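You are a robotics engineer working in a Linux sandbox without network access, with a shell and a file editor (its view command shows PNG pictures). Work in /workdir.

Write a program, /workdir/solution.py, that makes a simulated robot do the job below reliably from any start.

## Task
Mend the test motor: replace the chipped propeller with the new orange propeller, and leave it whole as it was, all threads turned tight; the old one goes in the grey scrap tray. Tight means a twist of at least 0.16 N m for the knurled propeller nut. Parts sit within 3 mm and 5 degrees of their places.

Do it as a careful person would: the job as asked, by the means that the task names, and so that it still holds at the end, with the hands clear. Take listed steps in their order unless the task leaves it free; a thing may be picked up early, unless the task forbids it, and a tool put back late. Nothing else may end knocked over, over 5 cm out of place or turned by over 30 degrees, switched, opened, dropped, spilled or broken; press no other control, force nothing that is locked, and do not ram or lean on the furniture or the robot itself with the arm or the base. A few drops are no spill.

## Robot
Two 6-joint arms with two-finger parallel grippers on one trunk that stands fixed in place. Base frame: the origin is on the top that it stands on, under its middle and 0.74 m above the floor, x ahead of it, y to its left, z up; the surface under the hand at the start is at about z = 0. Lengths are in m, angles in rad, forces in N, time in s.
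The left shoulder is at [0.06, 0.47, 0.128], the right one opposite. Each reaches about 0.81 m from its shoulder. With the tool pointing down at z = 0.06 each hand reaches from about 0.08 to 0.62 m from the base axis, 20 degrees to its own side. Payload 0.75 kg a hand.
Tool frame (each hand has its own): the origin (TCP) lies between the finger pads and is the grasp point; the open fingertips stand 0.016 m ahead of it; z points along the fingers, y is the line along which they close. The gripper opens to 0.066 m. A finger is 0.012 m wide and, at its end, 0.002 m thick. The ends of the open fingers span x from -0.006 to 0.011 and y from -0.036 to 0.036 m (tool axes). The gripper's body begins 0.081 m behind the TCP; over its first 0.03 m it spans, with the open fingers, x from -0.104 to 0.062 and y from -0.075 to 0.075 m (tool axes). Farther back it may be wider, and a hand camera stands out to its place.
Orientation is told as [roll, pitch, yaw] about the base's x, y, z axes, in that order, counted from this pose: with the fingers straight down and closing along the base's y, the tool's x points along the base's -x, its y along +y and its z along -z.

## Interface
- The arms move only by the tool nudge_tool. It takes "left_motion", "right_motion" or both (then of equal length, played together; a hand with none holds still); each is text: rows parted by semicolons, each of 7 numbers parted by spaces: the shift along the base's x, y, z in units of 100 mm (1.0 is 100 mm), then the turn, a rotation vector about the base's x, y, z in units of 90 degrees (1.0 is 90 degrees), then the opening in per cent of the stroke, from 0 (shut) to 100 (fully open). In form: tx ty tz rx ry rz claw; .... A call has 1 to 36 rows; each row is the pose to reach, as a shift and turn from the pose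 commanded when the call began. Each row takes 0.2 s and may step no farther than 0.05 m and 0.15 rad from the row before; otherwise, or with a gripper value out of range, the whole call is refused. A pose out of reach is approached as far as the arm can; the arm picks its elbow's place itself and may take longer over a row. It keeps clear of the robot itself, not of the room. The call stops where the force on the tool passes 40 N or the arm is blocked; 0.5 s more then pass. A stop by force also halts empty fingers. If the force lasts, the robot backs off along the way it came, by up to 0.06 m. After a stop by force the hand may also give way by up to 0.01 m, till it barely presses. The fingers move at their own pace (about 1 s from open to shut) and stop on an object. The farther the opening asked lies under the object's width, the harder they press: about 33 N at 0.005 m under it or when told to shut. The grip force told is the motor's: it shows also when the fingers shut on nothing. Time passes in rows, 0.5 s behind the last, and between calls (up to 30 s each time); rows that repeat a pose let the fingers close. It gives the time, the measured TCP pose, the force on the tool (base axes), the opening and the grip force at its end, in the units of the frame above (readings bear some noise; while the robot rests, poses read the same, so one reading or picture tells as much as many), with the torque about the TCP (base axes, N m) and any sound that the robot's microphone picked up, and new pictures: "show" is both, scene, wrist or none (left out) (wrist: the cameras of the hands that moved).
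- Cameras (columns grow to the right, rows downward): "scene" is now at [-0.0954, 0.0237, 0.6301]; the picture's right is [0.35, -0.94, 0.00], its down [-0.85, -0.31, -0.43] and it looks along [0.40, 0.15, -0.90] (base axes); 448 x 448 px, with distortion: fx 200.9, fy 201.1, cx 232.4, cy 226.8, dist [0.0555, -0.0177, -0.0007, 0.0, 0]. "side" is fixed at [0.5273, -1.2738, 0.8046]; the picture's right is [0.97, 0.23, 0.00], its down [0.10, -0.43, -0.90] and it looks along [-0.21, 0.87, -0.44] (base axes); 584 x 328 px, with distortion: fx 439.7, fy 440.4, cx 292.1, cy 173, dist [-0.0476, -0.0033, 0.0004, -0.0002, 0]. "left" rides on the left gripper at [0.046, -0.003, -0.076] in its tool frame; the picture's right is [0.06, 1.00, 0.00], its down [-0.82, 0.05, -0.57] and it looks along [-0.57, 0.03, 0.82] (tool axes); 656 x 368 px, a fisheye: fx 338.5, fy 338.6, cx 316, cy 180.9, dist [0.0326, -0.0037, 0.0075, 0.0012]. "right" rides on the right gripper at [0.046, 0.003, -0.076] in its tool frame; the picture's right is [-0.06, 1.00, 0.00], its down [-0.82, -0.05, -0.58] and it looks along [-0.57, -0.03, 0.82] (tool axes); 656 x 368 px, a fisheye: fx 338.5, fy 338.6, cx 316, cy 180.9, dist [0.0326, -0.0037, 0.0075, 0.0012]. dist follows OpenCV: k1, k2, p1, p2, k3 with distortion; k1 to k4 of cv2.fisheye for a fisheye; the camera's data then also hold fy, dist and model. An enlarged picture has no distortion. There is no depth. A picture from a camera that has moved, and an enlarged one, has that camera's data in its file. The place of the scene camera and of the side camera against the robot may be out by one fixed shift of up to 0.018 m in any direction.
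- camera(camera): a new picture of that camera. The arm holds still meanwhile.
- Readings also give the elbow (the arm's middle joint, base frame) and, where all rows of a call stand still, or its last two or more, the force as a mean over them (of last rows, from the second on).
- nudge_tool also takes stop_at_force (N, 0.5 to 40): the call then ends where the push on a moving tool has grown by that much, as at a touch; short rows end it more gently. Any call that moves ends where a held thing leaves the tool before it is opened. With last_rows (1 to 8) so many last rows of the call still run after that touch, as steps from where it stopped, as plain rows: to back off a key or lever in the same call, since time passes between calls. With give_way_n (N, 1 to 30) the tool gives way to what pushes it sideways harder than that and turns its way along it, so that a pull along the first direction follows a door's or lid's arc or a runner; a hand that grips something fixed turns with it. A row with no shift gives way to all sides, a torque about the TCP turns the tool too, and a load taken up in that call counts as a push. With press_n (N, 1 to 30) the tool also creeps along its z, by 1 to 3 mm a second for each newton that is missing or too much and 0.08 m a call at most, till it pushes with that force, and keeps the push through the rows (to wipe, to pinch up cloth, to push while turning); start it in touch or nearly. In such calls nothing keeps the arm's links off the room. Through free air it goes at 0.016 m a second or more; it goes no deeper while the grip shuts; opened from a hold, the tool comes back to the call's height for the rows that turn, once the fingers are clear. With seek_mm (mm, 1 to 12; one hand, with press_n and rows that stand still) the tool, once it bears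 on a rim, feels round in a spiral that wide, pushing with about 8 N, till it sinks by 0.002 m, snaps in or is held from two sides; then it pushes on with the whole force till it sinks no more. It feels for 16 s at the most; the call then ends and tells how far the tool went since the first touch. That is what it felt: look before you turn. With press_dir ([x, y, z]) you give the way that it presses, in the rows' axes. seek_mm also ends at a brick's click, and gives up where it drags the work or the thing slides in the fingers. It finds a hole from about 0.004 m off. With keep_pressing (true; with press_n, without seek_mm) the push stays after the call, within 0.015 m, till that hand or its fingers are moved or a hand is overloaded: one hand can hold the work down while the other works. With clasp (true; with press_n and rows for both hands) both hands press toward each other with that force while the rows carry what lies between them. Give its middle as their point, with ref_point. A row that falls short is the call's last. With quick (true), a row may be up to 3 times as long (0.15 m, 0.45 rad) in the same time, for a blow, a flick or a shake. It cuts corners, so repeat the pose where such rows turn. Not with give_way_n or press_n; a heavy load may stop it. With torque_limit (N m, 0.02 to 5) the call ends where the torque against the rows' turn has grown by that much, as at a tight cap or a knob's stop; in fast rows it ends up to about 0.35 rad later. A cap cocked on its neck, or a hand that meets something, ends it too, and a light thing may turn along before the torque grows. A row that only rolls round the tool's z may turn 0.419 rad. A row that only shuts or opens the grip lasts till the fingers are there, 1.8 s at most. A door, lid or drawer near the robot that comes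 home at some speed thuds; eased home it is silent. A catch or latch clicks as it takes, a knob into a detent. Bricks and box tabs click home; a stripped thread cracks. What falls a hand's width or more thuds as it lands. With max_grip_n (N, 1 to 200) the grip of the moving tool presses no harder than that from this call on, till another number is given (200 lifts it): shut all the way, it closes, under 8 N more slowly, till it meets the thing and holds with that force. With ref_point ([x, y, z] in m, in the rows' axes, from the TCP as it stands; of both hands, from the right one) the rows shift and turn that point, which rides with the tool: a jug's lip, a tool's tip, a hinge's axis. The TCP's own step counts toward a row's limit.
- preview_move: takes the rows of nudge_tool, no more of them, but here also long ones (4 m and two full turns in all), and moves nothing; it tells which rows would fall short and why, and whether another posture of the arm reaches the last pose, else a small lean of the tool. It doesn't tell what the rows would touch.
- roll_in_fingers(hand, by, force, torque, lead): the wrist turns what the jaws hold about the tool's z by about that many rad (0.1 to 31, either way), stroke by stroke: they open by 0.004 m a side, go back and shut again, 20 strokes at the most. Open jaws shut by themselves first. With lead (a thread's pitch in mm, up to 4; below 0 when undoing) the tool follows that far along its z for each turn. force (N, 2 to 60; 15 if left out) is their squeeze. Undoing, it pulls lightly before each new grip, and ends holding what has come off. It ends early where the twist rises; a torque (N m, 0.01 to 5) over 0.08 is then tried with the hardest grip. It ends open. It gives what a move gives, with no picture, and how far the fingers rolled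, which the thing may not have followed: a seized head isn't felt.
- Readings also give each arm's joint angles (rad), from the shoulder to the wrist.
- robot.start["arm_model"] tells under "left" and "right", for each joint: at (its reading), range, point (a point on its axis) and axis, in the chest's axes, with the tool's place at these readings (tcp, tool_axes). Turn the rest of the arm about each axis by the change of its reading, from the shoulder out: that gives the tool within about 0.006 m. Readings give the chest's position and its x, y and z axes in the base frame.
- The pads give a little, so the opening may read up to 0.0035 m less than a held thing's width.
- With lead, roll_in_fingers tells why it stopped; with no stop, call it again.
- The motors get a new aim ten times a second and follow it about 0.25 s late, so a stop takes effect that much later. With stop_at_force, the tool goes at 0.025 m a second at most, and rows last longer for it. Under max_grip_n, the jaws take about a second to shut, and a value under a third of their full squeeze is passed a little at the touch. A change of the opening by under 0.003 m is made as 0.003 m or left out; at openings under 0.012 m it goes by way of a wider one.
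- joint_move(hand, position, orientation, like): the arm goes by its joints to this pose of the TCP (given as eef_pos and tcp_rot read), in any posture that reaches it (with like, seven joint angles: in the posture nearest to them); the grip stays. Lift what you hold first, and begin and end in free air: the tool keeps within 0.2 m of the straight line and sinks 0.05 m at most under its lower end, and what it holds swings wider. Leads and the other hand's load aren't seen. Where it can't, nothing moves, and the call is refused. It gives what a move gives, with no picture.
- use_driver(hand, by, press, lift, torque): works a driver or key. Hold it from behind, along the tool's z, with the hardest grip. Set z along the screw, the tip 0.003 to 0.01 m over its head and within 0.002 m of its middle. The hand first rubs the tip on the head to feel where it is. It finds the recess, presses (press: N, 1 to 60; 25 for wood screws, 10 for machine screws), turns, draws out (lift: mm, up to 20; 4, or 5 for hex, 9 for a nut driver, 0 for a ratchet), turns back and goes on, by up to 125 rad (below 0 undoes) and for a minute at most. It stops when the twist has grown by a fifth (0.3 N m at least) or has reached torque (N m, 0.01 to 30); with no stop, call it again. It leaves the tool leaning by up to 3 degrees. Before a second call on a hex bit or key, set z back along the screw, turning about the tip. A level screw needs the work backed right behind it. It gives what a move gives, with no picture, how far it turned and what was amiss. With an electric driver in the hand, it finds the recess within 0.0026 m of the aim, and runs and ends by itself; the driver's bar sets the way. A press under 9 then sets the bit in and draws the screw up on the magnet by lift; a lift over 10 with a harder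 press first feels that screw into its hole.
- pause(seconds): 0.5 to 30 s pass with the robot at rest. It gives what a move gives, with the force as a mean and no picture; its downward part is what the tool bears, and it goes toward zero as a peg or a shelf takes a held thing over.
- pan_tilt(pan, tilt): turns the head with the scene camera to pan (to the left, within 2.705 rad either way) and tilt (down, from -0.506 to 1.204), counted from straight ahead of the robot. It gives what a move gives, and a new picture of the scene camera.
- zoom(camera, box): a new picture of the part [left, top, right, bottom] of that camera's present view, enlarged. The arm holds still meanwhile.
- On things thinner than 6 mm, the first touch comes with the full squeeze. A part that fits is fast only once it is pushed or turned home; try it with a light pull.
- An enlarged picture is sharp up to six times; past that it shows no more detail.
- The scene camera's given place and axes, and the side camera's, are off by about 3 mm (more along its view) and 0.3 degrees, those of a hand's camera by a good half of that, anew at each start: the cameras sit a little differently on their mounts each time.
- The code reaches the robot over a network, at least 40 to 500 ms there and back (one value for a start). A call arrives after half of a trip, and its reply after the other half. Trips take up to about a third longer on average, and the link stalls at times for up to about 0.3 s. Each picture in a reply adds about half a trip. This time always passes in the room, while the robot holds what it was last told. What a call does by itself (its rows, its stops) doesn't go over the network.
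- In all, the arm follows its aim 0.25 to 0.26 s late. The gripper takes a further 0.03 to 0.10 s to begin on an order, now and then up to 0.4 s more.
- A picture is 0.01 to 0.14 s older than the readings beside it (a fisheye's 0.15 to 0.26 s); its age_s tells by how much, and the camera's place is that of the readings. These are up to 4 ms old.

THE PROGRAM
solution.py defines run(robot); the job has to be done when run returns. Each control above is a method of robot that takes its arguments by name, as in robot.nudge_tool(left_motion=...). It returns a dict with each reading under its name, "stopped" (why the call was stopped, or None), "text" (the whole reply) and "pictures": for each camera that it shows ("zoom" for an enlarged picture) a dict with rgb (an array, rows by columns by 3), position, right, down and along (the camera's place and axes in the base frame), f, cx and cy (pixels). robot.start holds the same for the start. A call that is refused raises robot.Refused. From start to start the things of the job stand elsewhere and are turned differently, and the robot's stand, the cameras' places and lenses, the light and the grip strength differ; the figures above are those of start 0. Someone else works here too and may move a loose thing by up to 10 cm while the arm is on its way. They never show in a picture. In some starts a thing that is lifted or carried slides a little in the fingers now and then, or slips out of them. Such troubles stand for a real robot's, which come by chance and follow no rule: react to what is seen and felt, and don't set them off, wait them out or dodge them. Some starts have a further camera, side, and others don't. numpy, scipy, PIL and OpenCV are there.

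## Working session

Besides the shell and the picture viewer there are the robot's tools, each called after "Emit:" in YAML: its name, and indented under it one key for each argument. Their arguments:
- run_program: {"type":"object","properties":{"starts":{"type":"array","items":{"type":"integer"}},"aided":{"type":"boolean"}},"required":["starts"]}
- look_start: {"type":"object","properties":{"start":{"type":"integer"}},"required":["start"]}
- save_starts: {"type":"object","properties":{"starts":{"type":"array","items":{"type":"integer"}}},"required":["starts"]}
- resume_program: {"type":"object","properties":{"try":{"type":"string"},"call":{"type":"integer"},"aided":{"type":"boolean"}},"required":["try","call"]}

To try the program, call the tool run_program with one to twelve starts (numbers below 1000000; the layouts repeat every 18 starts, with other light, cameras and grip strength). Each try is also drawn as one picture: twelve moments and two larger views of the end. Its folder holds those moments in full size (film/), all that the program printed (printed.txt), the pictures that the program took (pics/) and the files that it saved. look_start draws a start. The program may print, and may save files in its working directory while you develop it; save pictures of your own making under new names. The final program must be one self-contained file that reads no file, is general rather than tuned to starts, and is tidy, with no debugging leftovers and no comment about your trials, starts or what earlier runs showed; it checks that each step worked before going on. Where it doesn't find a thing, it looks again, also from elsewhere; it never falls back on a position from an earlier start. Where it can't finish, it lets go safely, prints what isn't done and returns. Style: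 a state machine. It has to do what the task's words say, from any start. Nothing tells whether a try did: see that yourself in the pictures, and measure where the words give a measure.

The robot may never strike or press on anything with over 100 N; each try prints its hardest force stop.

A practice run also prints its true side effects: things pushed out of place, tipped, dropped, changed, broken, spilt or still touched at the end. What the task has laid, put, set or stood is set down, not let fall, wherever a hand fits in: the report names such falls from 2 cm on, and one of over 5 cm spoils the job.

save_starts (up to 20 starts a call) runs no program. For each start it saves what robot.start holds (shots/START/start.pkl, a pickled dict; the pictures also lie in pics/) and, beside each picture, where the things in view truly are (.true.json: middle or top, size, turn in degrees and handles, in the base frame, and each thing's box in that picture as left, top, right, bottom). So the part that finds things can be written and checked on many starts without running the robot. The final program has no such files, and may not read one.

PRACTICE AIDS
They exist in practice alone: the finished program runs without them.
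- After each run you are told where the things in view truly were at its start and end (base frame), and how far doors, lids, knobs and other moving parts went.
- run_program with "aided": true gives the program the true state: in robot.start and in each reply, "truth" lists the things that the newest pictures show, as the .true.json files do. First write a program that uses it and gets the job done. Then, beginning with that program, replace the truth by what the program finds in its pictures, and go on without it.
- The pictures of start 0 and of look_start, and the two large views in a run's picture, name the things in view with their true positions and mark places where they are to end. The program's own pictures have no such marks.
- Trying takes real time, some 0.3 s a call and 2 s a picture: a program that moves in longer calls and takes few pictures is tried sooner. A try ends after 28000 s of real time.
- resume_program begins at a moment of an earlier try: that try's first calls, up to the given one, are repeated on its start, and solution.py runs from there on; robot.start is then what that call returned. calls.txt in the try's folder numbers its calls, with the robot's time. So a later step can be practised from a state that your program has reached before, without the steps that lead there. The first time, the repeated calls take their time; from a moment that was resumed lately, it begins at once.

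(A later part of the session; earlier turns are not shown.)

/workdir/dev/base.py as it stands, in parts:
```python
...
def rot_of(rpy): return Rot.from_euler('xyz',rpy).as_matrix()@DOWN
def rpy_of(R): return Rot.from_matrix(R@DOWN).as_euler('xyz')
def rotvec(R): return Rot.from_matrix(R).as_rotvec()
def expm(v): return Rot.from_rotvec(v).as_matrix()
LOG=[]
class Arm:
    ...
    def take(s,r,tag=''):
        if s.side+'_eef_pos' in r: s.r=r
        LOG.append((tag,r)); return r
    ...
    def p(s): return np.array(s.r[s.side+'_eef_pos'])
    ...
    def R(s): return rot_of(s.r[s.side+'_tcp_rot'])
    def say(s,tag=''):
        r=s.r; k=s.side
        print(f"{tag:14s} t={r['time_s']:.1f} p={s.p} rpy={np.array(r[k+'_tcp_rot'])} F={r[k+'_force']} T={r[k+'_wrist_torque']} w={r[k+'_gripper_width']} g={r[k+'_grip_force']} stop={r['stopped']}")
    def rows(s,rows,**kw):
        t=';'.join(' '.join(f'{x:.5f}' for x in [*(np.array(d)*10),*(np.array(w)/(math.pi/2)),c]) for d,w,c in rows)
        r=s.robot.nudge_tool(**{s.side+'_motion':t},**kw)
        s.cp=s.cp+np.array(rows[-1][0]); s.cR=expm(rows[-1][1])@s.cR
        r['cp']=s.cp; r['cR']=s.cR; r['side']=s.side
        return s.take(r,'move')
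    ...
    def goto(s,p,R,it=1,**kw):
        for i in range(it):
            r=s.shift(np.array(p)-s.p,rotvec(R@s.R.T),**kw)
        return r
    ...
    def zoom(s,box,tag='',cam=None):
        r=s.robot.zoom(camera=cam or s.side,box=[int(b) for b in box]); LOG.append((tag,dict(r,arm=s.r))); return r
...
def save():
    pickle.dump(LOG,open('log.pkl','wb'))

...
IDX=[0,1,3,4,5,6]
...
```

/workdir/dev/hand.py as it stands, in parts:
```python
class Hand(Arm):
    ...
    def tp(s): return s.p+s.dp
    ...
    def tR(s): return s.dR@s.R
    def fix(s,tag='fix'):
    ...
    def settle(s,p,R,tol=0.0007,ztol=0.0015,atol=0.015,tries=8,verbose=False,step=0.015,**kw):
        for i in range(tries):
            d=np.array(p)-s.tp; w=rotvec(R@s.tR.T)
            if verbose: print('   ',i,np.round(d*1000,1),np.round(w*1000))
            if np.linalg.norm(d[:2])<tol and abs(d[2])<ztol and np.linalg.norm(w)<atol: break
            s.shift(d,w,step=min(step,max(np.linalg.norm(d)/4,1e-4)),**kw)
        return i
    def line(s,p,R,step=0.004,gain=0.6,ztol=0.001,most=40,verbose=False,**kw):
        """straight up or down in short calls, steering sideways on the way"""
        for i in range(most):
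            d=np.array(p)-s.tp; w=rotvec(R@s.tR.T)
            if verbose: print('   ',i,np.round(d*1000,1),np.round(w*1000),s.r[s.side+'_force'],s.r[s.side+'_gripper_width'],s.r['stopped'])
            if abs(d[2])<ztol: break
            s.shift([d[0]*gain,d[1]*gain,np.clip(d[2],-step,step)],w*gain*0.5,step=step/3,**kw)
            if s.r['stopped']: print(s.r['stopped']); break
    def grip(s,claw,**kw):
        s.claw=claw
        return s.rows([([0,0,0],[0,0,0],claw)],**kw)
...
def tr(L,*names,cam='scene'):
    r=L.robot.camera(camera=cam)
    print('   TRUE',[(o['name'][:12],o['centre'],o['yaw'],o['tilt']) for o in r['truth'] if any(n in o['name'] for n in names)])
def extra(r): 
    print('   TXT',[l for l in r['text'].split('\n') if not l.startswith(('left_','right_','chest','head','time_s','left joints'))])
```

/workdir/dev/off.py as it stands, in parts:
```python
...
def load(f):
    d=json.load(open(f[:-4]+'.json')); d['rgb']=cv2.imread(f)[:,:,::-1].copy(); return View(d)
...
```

View /workdir/pics/m.png

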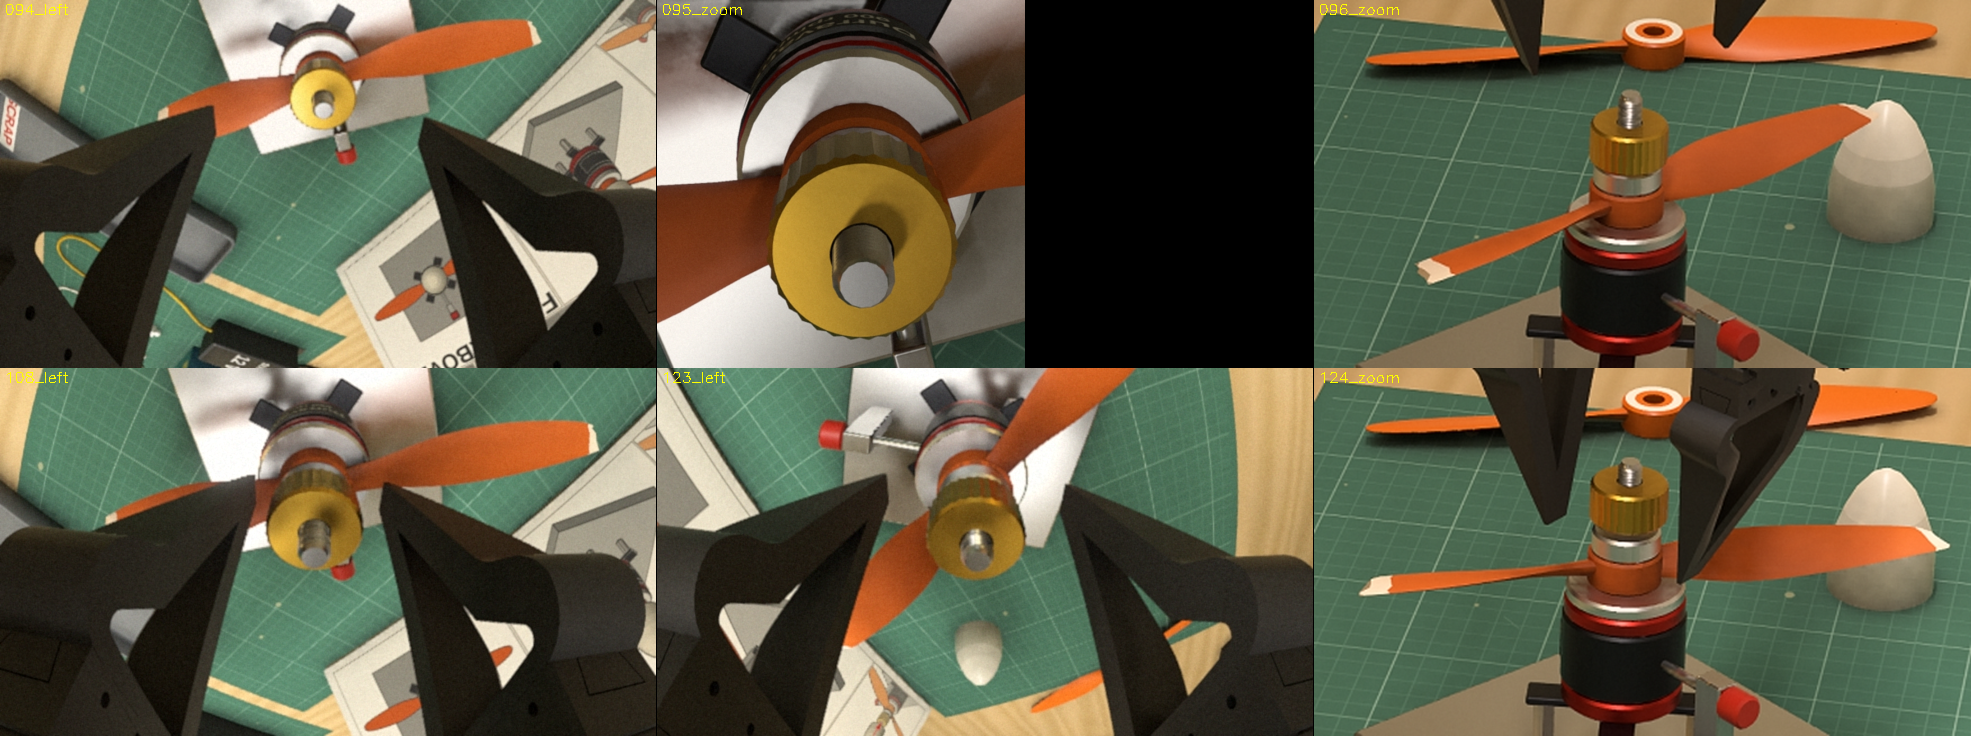

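```bash
cd /workdir/dev; cat >> hand.py <<'EOF'
def roll(L,ang,dz=0.,step=0.40,**kw):
    ax=L.R[:,2]; n=max(1,math.ceil(abs(ang)/step))
    return L.rows([(np.array([0,0,dz])*i/n,ax*ang*i/n,L.claw) for i in range(1,n+1)],**kw)
def q6(L): return L.r['left_joint angles'][6]
EOF
cat > e10.py <<'EOF'
def run(robot):
    L=Hand(robot)
    c=np.array([0.3410,0.0795])
    L.claw=60; L.dp=np.array([16.9,0.1,3.2])*1e-3; L.dR=expm(np.radians([-0.52,3.3,4.24]))
    print(robot.start['arm_model']['left']['range'])
    L.line([*c,0.122],L.tR,step=0.005,verbose=True)
    L.settle([*c,0.122],rot_of([0,0,1.0]),verbose=True,ztol=0.003,tries=4)
    L.say('at'); print(q6(L))
    for k in range(4):
        t0=time.time()
        try: roll(L,q6(L)+2.8)
        except robot.Refused as e:
            print('refused',e); roll(L,q6(L)+2.8,quick=True)
        L.say('back'); print(q6(L))
        L.grip(0,max_grip_n=15); L.say('grip')
        try: roll(L,-5.6,dz=0.0015)
        except robot.Refused as e:
            print('refused',e); roll(L,-5.6,dz=0.0015,quick=True)
        L.say('turn'); print(q6(L)); extra(L.r)
        tr(L,'nut','washer','chipped','stand')
        L.grip(55); L.say('open'); print(time.time()-t0)
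    robot.zoom(camera="side", box=[305,165,350,200])
    save()
EOF
cat base.py cam.py grid.py edges.py hand.py e10.py > ../solution.py
```

```text
(no output)
```

Emit:
resume_program:
  try: "011_start0"
  call: 99
  aided: true

```text
start 0: the program ran to its end; ended at 365 s after 37 calls; force stops 0; side effects: none; picture: runs/014_start0/film.png
truly, at the start (base frame, m): motor test stand middle [0.325, 0.084, 0.061], turned -130.0 degrees; orange propeller middle [0.293, 0.359, 0.006], turned -160.0 degrees; white spinner cone middle [0.325, 0.084, 0.115], turned -130.0 degrees; chipped propeller middle [0.331, 0.092, 0.083], turned -130.0 degrees; scrap top [0.219, -0.121, 0.004], turned -94.0 degrees; grey scrap tray middle [0.219, -0.121, 0.011], turned -94.0 degrees; yellow supply lead middle [0.266, -0.25, 0.003]; leaflet middle [0.573, 0.118, 0.133], turned -95.0 degrees; yellow plug middle [0.305, -0.29, 0.006], turned -90.0 degrees; white plug middle [0.325, -0.343, 0.006], turned -90.0 degrees
truly, at the end (base frame, m): motor test stand middle [0.324, 0.088, 0.061], turned -129.0 degrees; orange propeller middle [0.293, 0.359, 0.006], turned -160.0 degrees; thick washer middle [0.323, 0.088, 0.093], turned -141.0 degrees; knurled propeller nut middle [0.324, 0.088, 0.108], turned -99.0 degrees; white spinner cone middle [0.396, 0.246, 0.024], turned -58.0 degrees; chipped propeller middle [0.332, 0.092, 0.083], turned -156.0 degrees; scrap top [0.219, -0.121, 0.004], turned -94.0 degrees; leaflet middle [0.573, 0.118, 0.133], turned -95.0 degrees; grey scrap tray middle [0.219, -0.121, 0.011], turned -94.0 degrees; white lead middle [0.229, -0.395, 0.002]; white plug middle [0.325, -0.343, 0.006], turned -90.0 degrees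; yellow plug middle [0.305, -0.29, 0.006], turned -90.0 degrees; yellow supply lead middle [0.266, -0.25, 0.003]; white plug middle [0.325, -0.447, 0.006], turned -90.0 degrees; red plug middle [0.328, -0.493, 0.006], turned -90.0 degrees; purple hard-case pack middle [0.422, -0.625, 0.028], turned -90.0 degrees
3] w=0.0 g=1.8 stop=stopped in row 1 (left hand): the held thing left the tool; the commanded pose is now the measured one
turn           t=339.0 p=[0.3231 0.0763 0.1389] rpy=[-0.028 -0.123  1.771] F=[7.2, -12.0, 8.6] T=[0.16, 0.24, 0.03] w=0.0 g=0.1 stop=None
2.782
   TXT []
   TRUE [('motor test s', [0.324, 0.088, 0.061], -129.0, 0), ('thick washer', [0.323, 0.088, 0.093], -141.0, 0), ('knurled prop', [0.324, 0.088, 0.108], -100.0, 0), ('chipped prop', [0.332, 0.092, 0.083], -156.0, 0)]
open           t=340.9 p=[0.3221 0.0772 0.1385] rpy=[-0.03  -0.122  1.784] F=[-0.2, -0.4, 0.7] T=[-0.03, 0.09, 0.03] w=0.036 g=0.0 stop=None
7.89600396156311
back           t=344.5 p=[0.3235 0.0778 0.1348] rpy=[-0.131 -0.089  2.489] F=[5.5, -9.5, 0.4] T=[0.25, 0.16, 0.05] w=0.036 g=0.1 stop=None
-2.782
grip           t=350.1 p=[0.3243 0.0798 0.1343] rpy=[-0.126 -0.089  2.478] F=[-2.8, 5.9, -4.2] T=[-0.36, -0.1, -0.04] w=0.0076 g=16.3 stop=None
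turn           t=352.2 p=[0.3231 0.0788 0.1468] rpy=[-0.053  0.185 -1.993] F=[3.0, -6.6, 2.5] T=[0.29, 0.05, 0.03] w=0.0 g=25.8 stop=stopped in row 5 (left hand): the held thing left the tool; the commanded pose is now the measured one
-0.962
   TXT ['stopped in row 5 (left hand): the held thing left the tool; the commanded pose is now the measured one']
   TRUE [('motor test s', [0.324, 0.088, 0.061], -129.0, 0), ('thick washer', [0.323, 0.088, 0.093], -141.0, 0), ('knurled prop', [0.324, 0.088, 0.108], -99.0, 0), ('chipped prop', [0.332, 0.092, 0.083], -156.0, 0)]
open           t=354.0 p=[0.3229 0.0792 0.1448] rpy=[-0.054  0.187 -1.993] F=[0.9, -1.0, 0.5] T=[-0.05, 0.07, -0.08] w=0.036 g=0.1 stop=None
11.670425176620483
back           t=355.8 p=[0.3228 0.0796 0.1524] rpy=[-0.15  -0.126  2.479] F=[-7.2, 11.8, -3.1] T=[-0.23, -0.12, 0.01] w=0.036 g=0.1 stop=None
-2.803
grip           t=358.3 p=[0.3229 0.0796 0.1529] rpy=[-0.15  -0.129  2.469] F=[-5.5, 8.3, -1.2] T=[-0.19, -0.21, -0.01] w=0.0001 g=0.1 stop=None
turn           t=361.9 p=[0.3234 0.0789 0.1446] rpy=[-0.012 -0.213  1.77 ] F=[6.0, -9.2, 3.0] T=[0.15, 0.16, 0.03] w=0.0001 g=0.0 stop=None
2.777
   TXT []
   TRUE [('motor test s', [0.324, 0.088, 0.061], -129.0, 0), ('thick washer', [0.323, 0.088, 0.093], -141.0, 0), ('knurled prop', [0.324, 0.088, 0.108], -99.0, 0), ('chipped prop', [0.332, 0.092, 0.083], -156.0, 0)]
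open           t=364.0 p=[0.3231 0.0792 0.1426] rpy=[-0.014 -0.213  1.777] F=[3.1, -4.6, -0.1] T=[0.06, 0.09, 0.01] w=0.0362 g=0.0 stop=None
5.814800977706909
```

```bash
cd /workdir; cut -c1-230 runs/014_start0/printed.txt | head -32
```

```text
[[-3.05433, 3.05433], [-1.81514, 1.22173], [0.0, 0.0], [0.03491, 3.10669], [-3.05433, 3.05433], [-1.8326, 2.19911], [-3.05433, 3.05433]]
    0 [-0.4  0.9 11.6] [0. 0. 0.] [1.1, -2.6, 0.9] 0.0556 None
    1 [ 0.  -0.4 10.8] [-5. -6.  1.] [-2.5, 3.5, -3.6] 0.0396 None
    2 [ 0.4 -1.2  7.8] [-11.  -9.   0.] [-1.6, 3.5, -3.7] 0.0396 None
    3 [-0.5  0.1  2.8] [-10.  -7.  -1.] [-2.7, 4.0, -3.7] 0.0396 None
    4 [-0.9  0.7  2. ] [-6. -5.  4.] [5.3, -8.2, 0.1] 0.0396 None
    5 [-0.9  0.6  1.9] [-6. -5.  4.] [7.1, -10.9, 0.5] 0.0396 None
    6 [-0.7  0.4  1.7] [-6. -5.  4.] [1.7, -1.9, -4.3] 0.0396 None
    7 [-0.3  0.   1.1] [-10.  -7.   4.] [1.9, -2.1, -4.8] 0.0396 None
    8 [ 0.   0.4 -1.3] [-6. -1.  4.] [7.8, -10.8, -0.1] 0.0396 None
    9 [-0.3  0.9 -1.4] [-4.  3.  4.] [7.2, -11.1, 0.3] 0.0396 None
    10 [-0.1  0.7 -1.2] [-5.  2. -2.] [7.0, -10.2, 1.7] 0.0396 None
    11 [ 0.6 -0.4  2.1] [-5.  2. -2.] [7.1, -11.3, 0.6] 0.0396 None
    12 [ 0.5 -0.4  1.9] [ 1.  3. -1.] [3.4, -6.7, -2.6] 0.0396 None
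    13 [ 1.  -1.   1.2] [-2.  2. -1.] [1.0, -2.5, -5.5] 0.0396 None
    14 [ 0.6 -0.7 -0.7] [-2.  2. -3.] [-0.6, -1.6, -4.9] 0.0396 None
    0 [ 0.6 -0.7 -0.7] [-31. -19. -59.]
    1 [-0.4  1.9 -2.8] [ 6. -4. -3.]
    2 [-0.2 -0.3 -0.4] [ 1. -3. -0.]
at             t=319.6 p=[0.3243 0.0797 0.1192] rpy=[-0.04  -0.038  0.927] F=[8.1, -11.4, 0.5] T=[0.19, 0.21, 0.07] w=0.0396 g=0.0 stop=None
1.932
back           t=322.9 p=[0.3246 0.0797 0.1227] rpy=[-0.094  0.016  2.482] F=[5.2, -9.0, 1.4] T=[0.15, 0.19, 0.06] w=0.0396 g=0.1 stop=None
-2.77
grip           t=324.7 p=[0.3224 0.0784 0.1225] rpy=[-0.094  0.016  2.473] F=[3.3, -6.3, -0.5] T=[0.19, 0.11, 0.0] w=0.0249 g=13.0 stop=None
turn           t=328.1 p=[0.3235 0.0803 0.1331] rpy=[ 0.106  0.009 -0.349] F=[4.9, -8.3, 6.5] T=[0.14, 0.3, -0.02] w=0.0076 g=15.9 stop=stopped in row 9 (left hand): the held thing left the tool; the commanded pose is now the meas
0.667
   TXT ['stopped in row 9 (left hand): the held thing left the tool; the commanded pose is now the measured one']
   TRUE [('motor test s', [0.324, 0.088, 0.061], -129.0, 0), ('thick washer', [0.323, 0.088, 0.093], -141.0, 0), ('knurled prop', [0.324, 0.088, 0.108], -100.0, 0), ('chipped prop', [0.332, 0.092, 0.083], -156.0, 0)]
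open           t=329.8 p=[0.3244 0.081  0.1335] rpy=[ 0.108  0.005 -0.349] F=[0.9, -0.8, 0.7] T=[0.06, -0.04, -0.05] w=0.0367 g=0.1 stop=None
10.691907405853271
back           t=332.5 p=[0.3246 0.0811 0.1383] rpy=[-0.12  -0.065  2.477] F=[-6.6, 11.3, -3.1] T=[-0.22, -0.1, -0.02] w=0.0367 g=0.0 stop=None
-2.796
```

```bash
cd /workdir/dev; cat > e11.py <<'EOF'
def run(robot):
    L=Hand(robot); L.cR=rot_of([0,0,0])
    Rr=Arm(robot,'right'); Rr.goto([0.25,-0.35,0.28],rot_of([0,0,0]))
    def show(tag):
        r=L.r; print(f"{tag:8s} {r['time_s']:5.1f}",np.round((L.p-L.cp)*1000,1),np.round(rotvec(L.R@L.cR.T)*1000),np.round(np.array(r['left_joint angles'])[IDX]*1000).astype(int),r['stopped'])
    def jm(p,rpy,like=None):
        kw={} if like is None else dict(like=[float(x) for x in like])
        try: r=L.take(robot.joint_move(hand='left',position=[float(x) for x in p],orientation=[float(x) for x in rpy],**kw))
        except robot.Refused as e: print('refused',e); return
        L.cp=np.array(p,float); L.cR=rot_of(rpy); show('jm')
    P=np.array([0.33,0.09,0.2])
    jm(P,[0,0,-1.]); extra(L.r)
    for i in range(3): jm(P,[0,0,-1.])
    for d in (1,2,3,4,3,2,1,0): jm(P+[d*1e-3,0,0],[0,0,-1.])
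    for d in (1,2,3,4,3,2,1,0): jm(P+[0,d*1e-3,0],[0,0,-1.])
    for y in (-3.6,1.7,-3.6,1.7):
        q=list(L.r['left_joint angles']); q[6]=y+q[0]; jm(P,[0,0,y],q)
    for k in range(6):
        a=5.3*(-1)**k; n=14; ax=L.cR[:,2]
        L.rows([([0,0,0],ax*a*i/n,100) for i in range(1,n+1)]); show('roll')
    jm(P,[0,0,1.7])
    for k in range(4):
        a=5.3*(-1)**k; n=13; ax=L.cR[:,2]
        L.rows([([0,0,0],ax*a*i/n,100) for i in range(1,n+1)],quick=True); show('rollq')
EOF
cat base.py cam.py grid.py edges.py hand.py e11.py > ../solution.py
```

```text
(no output)
```

Emit:
run_program:
  starts: [0]
  aided: true

```text
start 0: the program ran to its end; ended at 77 s after 36 calls; force stops 0; side effects: none; picture: runs/015_start0/film.png
truly, at the start (base frame, m): motor test stand middle [0.325, 0.084, 0.061], turned -130.0 degrees; orange propeller middle [0.293, 0.359, 0.006], turned -160.0 degrees; white spinner cone middle [0.325, 0.084, 0.115], turned -130.0 degrees; chipped propeller middle [0.331, 0.092, 0.083], turned -130.0 degrees; scrap top [0.219, -0.121, 0.004], turned -94.0 degrees; grey scrap tray middle [0.219, -0.121, 0.011], turned -94.0 degrees; yellow supply lead middle [0.266, -0.25, 0.003]; leaflet middle [0.573, 0.118, 0.133], turned -95.0 degrees; yellow plug middle [0.305, -0.29, 0.006], turned -90.0 degrees; white plug middle [0.325, -0.343, 0.006], turned -90.0 degrees
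truly, at the end (base frame, m): motor test stand middle [0.325, 0.084, 0.061], turned -130.0 degrees; orange propeller middle [0.293, 0.359, 0.006], turned -160.0 degrees; white spinner cone middle [0.325, 0.084, 0.115], turned -130.0 degrees; chipped propeller middle [0.331, 0.092, 0.083], turned -130.0 degrees; scrap top [0.219, -0.121, 0.004], turned -94.0 degrees; leaflet middle [0.573, 0.118, 0.133], turned -95.0 degrees; white lead middle [0.229, -0.395, 0.002]; white plug middle [0.325, -0.343, 0.006], turned -90.0 degrees; yellow plug middle [0.305, -0.29, 0.006], turned -90.0 degrees; yellow supply lead middle [0.266, -0.25, 0.003]; white plug middle [0.325, -0.447, 0.006], turned -90.0 degrees; grey scrap tray middle [0.219, -0.121, 0.011], turned -94.0 degrees; red plug middle [0.328, -0.493, 0.006], turned -90.0 degrees; purple hard-case pack middle [0.422, -0.625, 0.028], turned -90.0 degrees
47] None
jm        11.4 [-2.4  0.3 -5. ] [12.  8.  1.] [ 951  391 1140    0 1627  -47] None
jm        12.4 [-2.   0.  -5.3] [12.  8.  1.] [ 949  394 1134    0 1627  -49] None
jm        13.4 [-0.9 -0.1 -5.2] [10.  6.  1.] [ 949  394 1134    0 1627  -49] None
jm        14.4 [ 0.1 -0.1 -5.4] [12.  8.  2.] [ 949  394 1134    0 1627  -49] None
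jm        15.3 [ 0.9 -0.1 -5.6] [12.  8.  2.] [ 949  396 1134    0 1627  -49] None
jm        16.3 [ 1.4  0.3 -6.8] [15. 10.  1.] [ 951  396 1138    0 1627  -49] None
jm        17.3 [ 0.6 -0.2 -8.1] [19. 12.  0.] [ 951  396 1143    0 1627  -49] None
jm        18.3 [  0.   -0.8 -10. ] [22. 14. -0.] [ 951  396 1150    0 1623  -49] None
jm        19.2 [ -0.1  -1.3 -11.1] [24. 18.  0.] [ 951  396 1154    0 1623  -49] None
jm        20.2 [ -0.3  -1.8 -12.1] [26. 19.  0.] [ 951  396 1157    0 1621  -49] None
jm        21.2 [ -0.3  -0.7 -12.2] [26. 19.  0.] [ 951  394 1157    0 1621  -49] None
jm        22.2 [ -0.2   0.3 -12.1] [26. 19.  2.] [ 951  394 1157    0 1621  -49] None
jm        23.1 [ -0.1   1.  -11.7] [25. 16.  0.] [ 951  394 1155    0 1621  -49] None
jm        24.1 [  0.    1.9 -11.3] [24. 15. -0.] [ 951  394 1155    0 1621  -49] None
jm        27.0 [-0.5  0.9 -9.9] [21. 15.  4.] [  951   394  1150     0  1621 -2644] None
jm        31.8 [ 0.3 -0.2 -9.1] [16. 11. -4.] [ 953  396 1147    0 1620 2649] None
jm        36.6 [ 0.   0.7 -9.6] [20. 14.  8.] [  953   396  1148    -2  1621 -2641] None
jm        41.5 [ 0.1 -0.2 -8.8] [18. 11. -2.] [ 953  396 1145   -2 1620 2651] None
roll      45.1 [-0.1 -0.3 -8.9] [17. 10. 12.] [  953   396  1145    -2  1621 -2635] None
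roll      48.6 [ 0.2  0.  -8.6] [ 18.  11. -14.] [ 953  396 1143    0 1623 2637] None
roll      52.2 [  0.1   0.1 -10.2] [21. 11. 15.] [  953   396  1148    -2  1618 -2632] None
roll      55.8 [ 0.   0.  -9.4] [ 18.  13. -16.] [ 953  396 1145    0 1621 2637] None
roll      59.3 [ -0.2   0.3 -10.8] [21. 11. 12.] [  955   396  1150    -3  1618 -2635] None
roll      62.9 [ 0.1 -0.3 -9.5] [ 18.  12. -14.] [ 953  396 1147    2 1620 2639] None
jm        63.8 [ 0.2 -0.3 -9.4] [17. 13. -9.] [ 953  396 1147    2 1620 2644] None
rollq     67.2 [ -0.5   0.  -10.8] [18. 14. 10.] [  953   396  1150     2  1618 -2637] None
rollq     70.7 [ 0.7 -0.3 -9.2] [16. 13. -5.] [ 951  396 1145    2 1620 2646] None
rollq     74.0 [ 0.1  0.3 -9.7] [18. 14.  8.] [  953   396  1147     0  1623 -2641] None
rollq     77.3 [ 0.5 -0.5 -9. ] [ 18.  11. -12.] [ 953  396 1143   -2 1621 2641] None
```

```bash
cd /workdir; cut -c1-300 runs/015_start0/printed.txt | head -9
```

```text
jm         5.7 [-1.5  3.5 -5.3] [17. 13.  7.] [ 951  382 1155    2 1627  -42] None
   TXT []
jm         6.6 [-1.   2.5 -5.8] [17. 13.  7.] [ 951  386 1152    0 1627  -44] None
jm         7.6 [-0.9  2.3 -5.7] [17. 13.  5.] [ 951  386 1150    0 1627  -44] None
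jm         8.6 [-0.9  2.1 -5.6] [15. 12.  5.] [ 951  386 1150    0 1627  -44] None
jm         9.5 [-1.6  1.6 -4.9] [14.  9.  5.] [ 951  386 1147    0 1627  -44] None
jm        10.5 [-2.5  1.5 -4.9] [13.  9.  1.] [ 951  387 1145    0 1627  -47] None
jm        11.4 [-2.4  0.3 -5. ] [12.  8.  1.] [ 951  391 1140    0 1627  -47] None
jm        12.4 [-2.   0.  -5.3] [12.  8.  1.] [ 949  394 1134    0 1627  -49] None
```

```bash
cd /workdir/dev; cat > hand2.py <<'EOF'
class Hand2(Hand):
    def rows(s,rows,**kw):
        r=Hand.rows(s,rows,**kw)
        if r['stopped']: s.cp=s.p; s.cR=s.R; print('   STOP',r['stopped'])
        return r
    @property
    def q(s): return np.array(s.r[s.side+'_joint angles'])
    @property
    def F(s): return np.array(s.r[s.side+'_force'])
    @property
    def w(s): return s.r[s.side+'_gripper_width']
    def jm(s,p,R,q6=None):
        q=s.q
        if q6 is None: q6=q[6]-rotvec(s.R.T@R)[2]*-1 if False else q[6]+rotvec(s.R.T@R)[2]*SG
        q[6]=np.clip(q6,-3.05,3.05)
        r=s.take(s.robot.joint_move(hand=s.side,position=[float(x) for x in p],orientation=[float(x) for x in rpy_of(R)],like=[float(x) for x in q]),'jm')
        s.cp=np.array(p,float); s.cR=R
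        if r['stopped']: s.cp=s.p; s.cR=s.R; print('   STOP',r['stopped'])
        return r
    def home(s,p,R,tol=0.0005,ztol=0.001,atol=0.01,tries=8,verbose=False,step=1.):
        for i in range(tries):
            d=np.array(p)-s.tp; w=rotvec(R@s.tR.T)
            if verbose: print('   ',i,np.round(d*1000,1),np.round(w*1000),s.F)
            if np.linalg.norm(d[:2])<tol and abs(d[2])<ztol and np.linalg.norm(w)<atol: break
            d[2]=np.clip(d[2],-step,step)
            s.jm(s.cp+d,expm(w)@s.cR)
        return i
    def roll(s,ang,dz=0.,step=0.41,**kw):
        ax=s.cR[:,2]; n=max(1,math.ceil(abs(ang)/step))
        return s.rows([(np.array([0,0,dz])*i/n,ax*ang*i/n,s.claw) for i in range(1,n+1)],**kw)
SG=-1
EOF
cat > e10.py <<'EOF'
def run(robot):
    L=Hand2(robot)
    c=np.array([0.3410,0.0795])
    L.claw=60; L.dp=np.array([16.9,0.1,3.2])*1e-3; L.dR=expm(np.radians([-0.52,3.3,4.24]))
    L.grip(60)
    L.jm(L.p+[0,0,0.012],L.R)
    L.home([*c,0.120],rot_of([0,0,1.0]),verbose=True,ztol=0.002)
    L.say('at'); print(L.q)
    for k in range(4):
        t0=time.time()
        L.roll(L.q[6]+2.8)
        L.say('back'); print(L.q)
        L.grip(0,max_grip_n=15); L.say('grip')
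        L.roll(-5.6,dz=0.0013)
        L.say('turn'); print(L.q); extra(L.r)
        tr(L,'nut','washer','chipped','stand')
        L.grip(55); L.say('open'); print(time.time()-t0)
    robot.zoom(camera="side", box=[305,165,350,200])
    save()
EOF
cat base.py cam.py grid.py edges.py hand.py hand2.py e10.py > ../solution.py
```

```text
(no output)
```

Emit:
resume_program:
  try: "011_start0"
  call: 99
  aided: true

```text
start 0: the program ran to its end; ended at 347 s after 26 calls; force stops 0; side effects: none; picture: runs/016_start0/film.png
truly, at the start (base frame, m): motor test stand middle [0.325, 0.084, 0.061], turned -130.0 degrees; orange propeller middle [0.293, 0.359, 0.006], turned -160.0 degrees; white spinner cone middle [0.325, 0.084, 0.115], turned -130.0 degrees; chipped propeller middle [0.331, 0.092, 0.083], turned -130.0 degrees; scrap top [0.219, -0.121, 0.004], turned -94.0 degrees; grey scrap tray middle [0.219, -0.121, 0.011], turned -94.0 degrees; yellow supply lead middle [0.266, -0.25, 0.003]; leaflet middle [0.573, 0.118, 0.133], turned -95.0 degrees; yellow plug middle [0.305, -0.29, 0.006], turned -90.0 degrees; white plug middle [0.325, -0.343, 0.006], turned -90.0 degrees
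truly, at the end (base frame, m): motor test stand middle [0.323, 0.086, 0.061], turned -129.0 degrees; orange propeller middle [0.293, 0.359, 0.006], turned -160.0 degrees; thick washer middle [0.323, 0.086, 0.093], turned -141.0 degrees; knurled propeller nut middle [0.323, 0.086, 0.112], turned -59.0 degrees; white spinner cone middle [0.396, 0.246, 0.024], turned -58.0 degrees; chipped propeller middle [0.332, 0.09, 0.083], turned -157.0 degrees; scrap top [0.219, -0.121, 0.004], turned -94.0 degrees; leaflet middle [0.573, 0.118, 0.133], turned -95.0 degrees; grey scrap tray middle [0.219, -0.121, 0.011], turned -94.0 degrees; white lead middle [0.229, -0.395, 0.002]; white plug middle [0.325, -0.343, 0.006], turned -90.0 degrees; yellow plug middle [0.305, -0.29, 0.006], turned -90.0 degrees; yellow supply lead middle [0.266, -0.25, 0.003]; white plug middle [0.325, -0.447, 0.006], turned -90.0 degrees; red plug middle [0.328, -0.493, 0.006], turned -90.0 degrees; purple hard-case pack middle [0.422, -0.625, 0.028], turned -90.0 degrees
=[-0.037  0.05   2.475] F=[-1.8, 1.3, -3.7] T=[-0.28, -0.22, -0.05] w=0.0252 g=12.6 stop=None
turn           t=324.5 p=[0.3231 0.0796 0.1232] rpy=[-0.065  0.014  1.776] F=[0.0, -1.1, 0.6] T=[-0.12, -0.24, -0.06] w=0.0252 g=12.3 stop=None
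[ 1.002  0.391  0.     1.382 -0.058  1.332  2.791]
   TXT []
   TRUE [('motor test s', [0.323, 0.086, 0.061], -130.0, 0), ('thick washer', [0.323, 0.086, 0.093], -141.0, 0), ('knurled prop', [0.323, 0.086, 0.11], 23.0, 0), ('chipped prop', [0.332, 0.09, 0.083], -157.0, 0)]
open           t=326.1 p=[0.3232 0.0794 0.1233] rpy=[-0.066  0.016  1.787] F=[4.2, -6.6, 0.5] T=[0.22, 0.15, -0.04] w=0.0362 g=0.1 stop=None
10.916738748550415
back           t=329.6 p=[0.3231 0.0799 0.124 ] rpy=[-0.04   0.054  2.484] F=[-0.1, 0.8, -3.9] T=[-0.24, -0.07, 0.0] w=0.0362 g=0.0 stop=None
[ 1.     0.389  0.     1.382 -0.058  1.332 -2.786]
grip           t=331.2 p=[0.3226 0.0797 0.1241] rpy=[-0.04   0.052  2.473] F=[4.2, -7.1, -0.3] T=[0.33, 0.09, 0.01] w=0.0253 g=12.8 stop=None
turn           t=334.8 p=[0.3231 0.0798 0.1252] rpy=[-0.063  0.018  1.773] F=[-2.6, 0.4, 0.2] T=[-0.14, -0.21, -0.03] w=0.025 g=15.6 stop=None
[ 1.     0.387  0.     1.381 -0.054  1.335  2.784]
   TXT []
   TRUE [('motor test s', [0.323, 0.086, 0.061], -130.0, 0), ('thick washer', [0.323, 0.086, 0.093], -141.0, 0), ('knurled prop', [0.323, 0.086, 0.111], -20.0, 0), ('chipped prop', [0.332, 0.09, 0.083], -157.0, 0)]
open           t=336.3 p=[0.3233 0.0798 0.1255] rpy=[-0.063  0.019  1.784] F=[-1.5, 1.6, -3.9] T=[-0.24, -0.09, -0.01] w=0.0362 g=0.0 stop=None
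10.03563642501831
back           t=339.9 p=[0.3236 0.0796 0.1264] rpy=[-0.039  0.058  2.491] F=[4.1, -7.4, 2.0] T=[0.18, 0.19, -0.01] w=0.0362 g=0.0 stop=None
[ 1.     0.386  0.     1.379 -0.058  1.335 -2.78 ]
grip           t=341.5 p=[0.3231 0.0792 0.1266] rpy=[-0.038  0.058  2.478] F=[5.2, -8.8, 0.5] T=[0.2, 0.24, 0.01] w=0.0248 g=12.3 stop=None
turn           t=345.0 p=[0.323  0.0797 0.128 ] rpy=[-0.064  0.019  1.784] F=[2.3, -3.7, -0.1] T=[0.05, 0.02, -0.01] w=0.0248 g=12.3 stop=None
[ 1.     0.384  0.     1.375 -0.056  1.34   2.796]
   TXT []
   TRUE [('motor test s', [0.323, 0.086, 0.061], -129.0, 0), ('thick washer', [0.323, 0.086, 0.093], -141.0, 0), ('knurled prop', [0.323, 0.086, 0.113], -59.0, 1), ('chipped prop', [0.332, 0.09, 0.083], -157.0, 0)]
open           t=346.6 p=[0.323  0.0796 0.1282] rpy=[-0.065  0.021  1.796] F=[1.4, -2.4, -1.5] T=[-0.07, 0.03, 0.03] w=0.0367 g=0.2 stop=None
10.240255355834961
```

```bash
cd /workdir/dev; cat > e10.py <<'EOF'
def run(robot):
    L=Hand2(robot)
    c=np.array([0.3400,0.0815])
    L.claw=55; L.dp=np.array([16.9,0.1,3.2])*1e-3; L.dR=expm(np.radians([-0.52,3.3,4.24]))
    lg=pickle.load(open('/workdir/runs/016_start0/log.pkl','rb'))
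    r=[r for t,r in lg if 'cp' in r][-1]; L.cp=r['cp']; L.cR=r['cR']
    L.say('at'); print(L.q,L.cp-L.p)
    tr(L,'nut','washer','chipped','stand')
    robot.zoom(camera="side", box=[305,165,350,200])
    for k in range(6):
        L.roll(L.q[6]+2.8)
        L.grip(0,max_grip_n=15); L.say('grip')
        L.roll(-5.6,dz=0.0013)
        L.say('turn')
        tr(L,'nut')
        L.grip(55); tr(L,'nut')
    robot.zoom(camera="side", box=[305,165,350,200])
    save()
EOF
cat base.py cam.py grid.py edges.py hand.py hand2.py e10.py > ../solution.py; tail -2 ../runs/016_start0/calls.txt
```

```text
124 346.6 s nudge_tool
125 347.0 s zoom
```

Emit:
resume_program:
  try: "016_start0"
  call: 125
  aided: true

```text
start 0: the program ran to its end; ended at 414 s after 39 calls; force stops 0; side effects: none; picture: runs/017_start0/film.png
truly, at the start (base frame, m): motor test stand middle [0.325, 0.084, 0.061], turned -130.0 degrees; orange propeller middle [0.293, 0.359, 0.006], turned -160.0 degrees; white spinner cone middle [0.325, 0.084, 0.115], turned -130.0 degrees; chipped propeller middle [0.331, 0.092, 0.083], turned -130.0 degrees; scrap top [0.219, -0.121, 0.004], turned -94.0 degrees; grey scrap tray middle [0.219, -0.121, 0.011], turned -94.0 degrees; yellow supply lead middle [0.266, -0.25, 0.003]; leaflet middle [0.573, 0.118, 0.133], turned -95.0 degrees; yellow plug middle [0.305, -0.29, 0.006], turned -90.0 degrees; white plug middle [0.325, -0.343, 0.006], turned -90.0 degrees
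truly, at the end (base frame, m): motor test stand middle [0.323, 0.086, 0.061], turned -129.0 degrees; orange propeller middle [0.293, 0.359, 0.006], turned -160.0 degrees; thick washer middle [0.323, 0.085, 0.093], turned -141.0 degrees; knurled propeller nut middle [0.323, 0.085, 0.112], turned -147.0 degrees; white spinner cone middle [0.396, 0.246, 0.024], turned -58.0 degrees; chipped propeller middle [0.332, 0.089, 0.083], turned -156.0 degrees; scrap top [0.219, -0.121, 0.004], turned -94.0 degrees; leaflet middle [0.573, 0.118, 0.133], turned -95.0 degrees; grey scrap tray middle [0.219, -0.121, 0.011], turned -94.0 degrees; white lead middle [0.229, -0.395, 0.002]; white plug middle [0.325, -0.343, 0.006], turned -90.0 degrees; yellow plug middle [0.305, -0.29, 0.006], turned -90.0 degrees; yellow supply lead middle [0.266, -0.25, 0.003]; white plug middle [0.325, -0.447, 0.006], turned -90.0 degrees; red plug middle [0.328, -0.493, 0.006], turned -90.0 degrees; purple hard-case pack middle [0.422, -0.625, 0.028], turned -90.0 degrees
         t=356.6 p=[0.323  0.0793 0.13  ] rpy=[-0.068  0.021  1.772] F=[3.0, -5.5, -1.0] T=[0.21, 0.08, 0.02] w=0.0253 g=12.8 stop=None
   TRUE [('knurled prop', [0.323, 0.086, 0.113], -100.0, 1)]
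   TRUE [('knurled prop', [0.323, 0.086, 0.112], -100.0, 0)]
grip           t=363.7 p=[0.3234 0.0798 0.1304] rpy=[-0.036  0.061  2.476] F=[3.9, -7.3, 2.4] T=[0.2, 0.15, 0.01] w=0.0252 g=12.5 stop=None
turn           t=367.2 p=[0.3232 0.0799 0.1309] rpy=[-0.066  0.023  1.786] F=[-0.9, 1.4, -0.5] T=[-0.25, -0.06, 0.03] w=0.0252 g=12.3 stop=None
   TRUE [('knurled prop', [0.323, 0.086, 0.112], -140.0, 1)]
   TRUE [('knurled prop', [0.323, 0.086, 0.112], -140.0, 0)]
grip           t=374.4 p=[0.3234 0.0799 0.1335] rpy=[-0.036  0.063  2.471] F=[-1.8, 3.6, -0.2] T=[-0.28, -0.09, 0.04] w=0.0246 g=13.3 stop=None
turn           t=378.0 p=[0.323  0.08   0.1337] rpy=[-0.066  0.024  1.775] F=[-0.3, -1.2, -1.5] T=[-0.21, -0.23, -0.01] w=0.0246 g=12.7 stop=None
   TRUE [('knurled prop', [0.323, 0.086, 0.112], -180.0, 1)]
   TRUE [('knurled prop', [0.323, 0.086, 0.112], -180.0, 0)]
grip           t=385.3 p=[0.3271 0.0816 0.1366] rpy=[-0.042  0.068  2.477] F=[2.3, -0.6, -0.1] T=[0.06, -0.03, 0.01] w=0.0153 g=4.3 stop=None
turn           t=388.9 p=[0.3233 0.0793 0.1368] rpy=[-0.068  0.028  1.77 ] F=[0.9, -1.3, 0.6] T=[-0.01, 0.02, -0.1] w=0.0073 g=27.5 stop=None
   TRUE [('knurled prop', [0.323, 0.085, 0.112], -147.0, 0)]
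   TRUE [('knurled prop', [0.323, 0.085, 0.112], -147.0, 0)]
grip           t=397.1 p=[0.3232 0.0793 0.1382] rpy=[-0.035  0.065  2.48 ] F=[0.4, -2.8, 0.8] T=[0.08, 0.15, -0.01] w=0.0073 g=16.5 stop=None
turn           t=400.7 p=[0.3232 0.0797 0.1378] rpy=[-0.066  0.028  1.78 ] F=[-1.3, 1.7, -0.1] T=[-0.25, -0.09, -0.08] w=0.0073 g=16.9 stop=None
   TRUE [('knurled prop', [0.323, 0.085, 0.112], -147.0, 0)]
   TRUE [('knurled prop', [0.323, 0.085, 0.112], -147.0, 0)]
grip           t=408.8 p=[0.3239 0.079  0.1382] rpy=[-0.033  0.07   2.478] F=[2.4, -5.5, 3.5] T=[0.2, 0.24, 0.01] w=0.0073 g=15.9 stop=None
   STOP stopped in row 7 (left hand): the held thing left the tool; the commanded pose is now the measured one
turn           t=411.3 p=[0.3231 0.0797 0.1396] rpy=[ 0.064 -0.036 -1.236] F=[3.1, -6.0, 5.0] T=[0.23, 0.26, 0.05] w=0.0 g=25.7 stop=stopped in row 7 (left hand): the held thing left the tool; the commanded pose is now the measured one
   TRUE [('knurled prop', [0.323, 0.085, 0.112], -147.0, 0)]
   TRUE [('knurled prop', [0.323, 0.085, 0.112], -147.0, 0)]
```

```bash
cd /workdir/dev; cat >> hand2.py <<'EOF'
PH=np.array([0.0165,-0.005])
def truth(L,name,cam='scene'):
    o=[o for o in L.robot.camera(camera=cam)['truth'] if name in o['name']][0]
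    return np.array(o['centre'][:2])+PH,math.radians(o['yaw']),o['centre'][2]
def yawR(y): return rot_of([0,0,y])
def near(y,ref,per=math.pi): return ref+(y-ref+per/2)%per-per/2
def vert(L,c,z,R,step=0.004,verbose=True,gain=0.7,most=30,touch=False):
    s=np.sign(z-L.tp[2]); stuck=0; moving=False
    for i in range(most):
        d=np.r_[c,z]-L.tp; w=rotvec(R@L.tR.T)
        if verbose: print('     ',np.round(d*1000,1),np.round(w*1000),L.F,L.w,np.round((L.cp-L.p)*1000,1))
        if d[2]*s<0.0006: return True
        z0=L.p[2]; dz=s*min(step,abs(d[2]))
        L.jm(L.cp+np.r_[d[:2]*gain,dz],expm(w*gain*0.5)@L.cR)
        if (L.p[2]-z0)*s>0.5*abs(dz): moving=True; stuck=0
        elif moving and (L.p[2]-z0)*s<0.25*abs(dz): stuck+=abs(dz)
        if touch and stuck>0.005: print('      touch',L.tp,L.F); return False
def hover(L,c,z,R,tag):
    L.jm(L.cp+np.r_[c,z]-L.tp,R@L.tR.T@L.cR); L.home([*c,z],R,tol=0.002,ztol=0.01,tries=2); L.fix(tag)
def resume(L,run):
    lg=pickle.load(open(f'/workdir/runs/{run}/log.pkl','rb'))
    r=[r for t,r in lg if t=='state'][-1]; L.cp,L.cR,L.dp,L.dR,L.claw=r
def state(L): LOG.append(('state',(L.cp,L.cR,L.dp,L.dR,L.claw))); save()
EOF
cat > e12.py <<'EOF'
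def run(robot):
    L=Hand2(robot)
    L.claw=55; L.dp=np.array([16.9,0.1,3.2])*1e-3; L.dR=expm(np.radians([-0.52,3.3,4.24]))
    lg=pickle.load(open('/workdir/runs/016_start0/log.pkl','rb'))
    r=[r for t,r in lg if 'cp' in r][-1]; L.cp=r['cp']; L.cR=r['cR']
    L.roll(L.q[6]+2.8); L.grip(0,max_grip_n=15); L.roll(-2.8); L.fix('nutgrip')
    R=yawR(-1.0); c=L.tp[:2]; z0=L.tp[2]
    vert(L,c,0.16,R); tr(L,'nut','stand'); L.fix('nutheld'); L.zoom([236,60,396,220],'nutheld')
    P=[0.34,0.24]
    hover(L,P,0.16,R,'a'); hover(L,P,z0-0.105+0.02,R,'b')
    vert(L,P,0.01,R,touch=True); L.grip(70); L.fix('nutrel'); tr(L,'nut')
    hover(L,P,0.07,R,'nutpark'); L.zoom([236,0,396,160],'nutpark'); hover(L,P,0.17,R,'c')
    c,_,_=truth(L,'stand'); _,y,_=truth(L,'chipped'); R=yawR(near(y,-1.0))
    hover(L,c,0.15,R,'washer'); L.zoom([236,0,396,160],'washer')
    vert(L,c,0.111,R,step=0.006); L.fix('w2'); L.grip(0); L.say('grip'); L.fix('w3'); z0=L.tp[2]
    robot.zoom(camera="side", box=[305,165,350,200])
    vert(L,L.tp[:2],0.16,R); tr(L,'washer','stand','chipped'); L.fix('washerheld'); L.zoom([236,60,396,220],'washerheld')
    P=[0.27,0.24]; R=yawR(-1.0)
    hover(L,P,0.16,R,'a'); hover(L,P,z0-0.089+0.02,R,'b')
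    vert(L,P,0.01,R,touch=True); L.grip(70); L.fix('washerrel'); tr(L,'washer')
    hover(L,P,0.07,R,'washerpark'); L.zoom([236,0,396,160],'washerpark'); hover(L,P,0.17,R,'c')
    c,_,_=truth(L,'stand'); _,y,_=truth(L,'chipped'); R=yawR(near(y,-1.0))
    hover(L,c,0.15,R,'hub'); L.zoom([236,0,396,160],'hub')
    vert(L,c,0.101,R,step=0.006); L.fix('h2'); L.grip(0); L.say('grip'); L.fix('h3'); z0=L.tp[2]
    robot.zoom(camera="side", box=[305,165,350,200])
    vert(L,L.tp[:2],0.16,R); tr(L,'stand','chipped'); L.fix('hubheld'); L.zoom([236,60,396,220],'hubheld')
    state(L)
EOF
cat base.py cam.py grid.py edges.py hand.py hand2.py e12.py > ../solution.py
```

```text
(no output)
```

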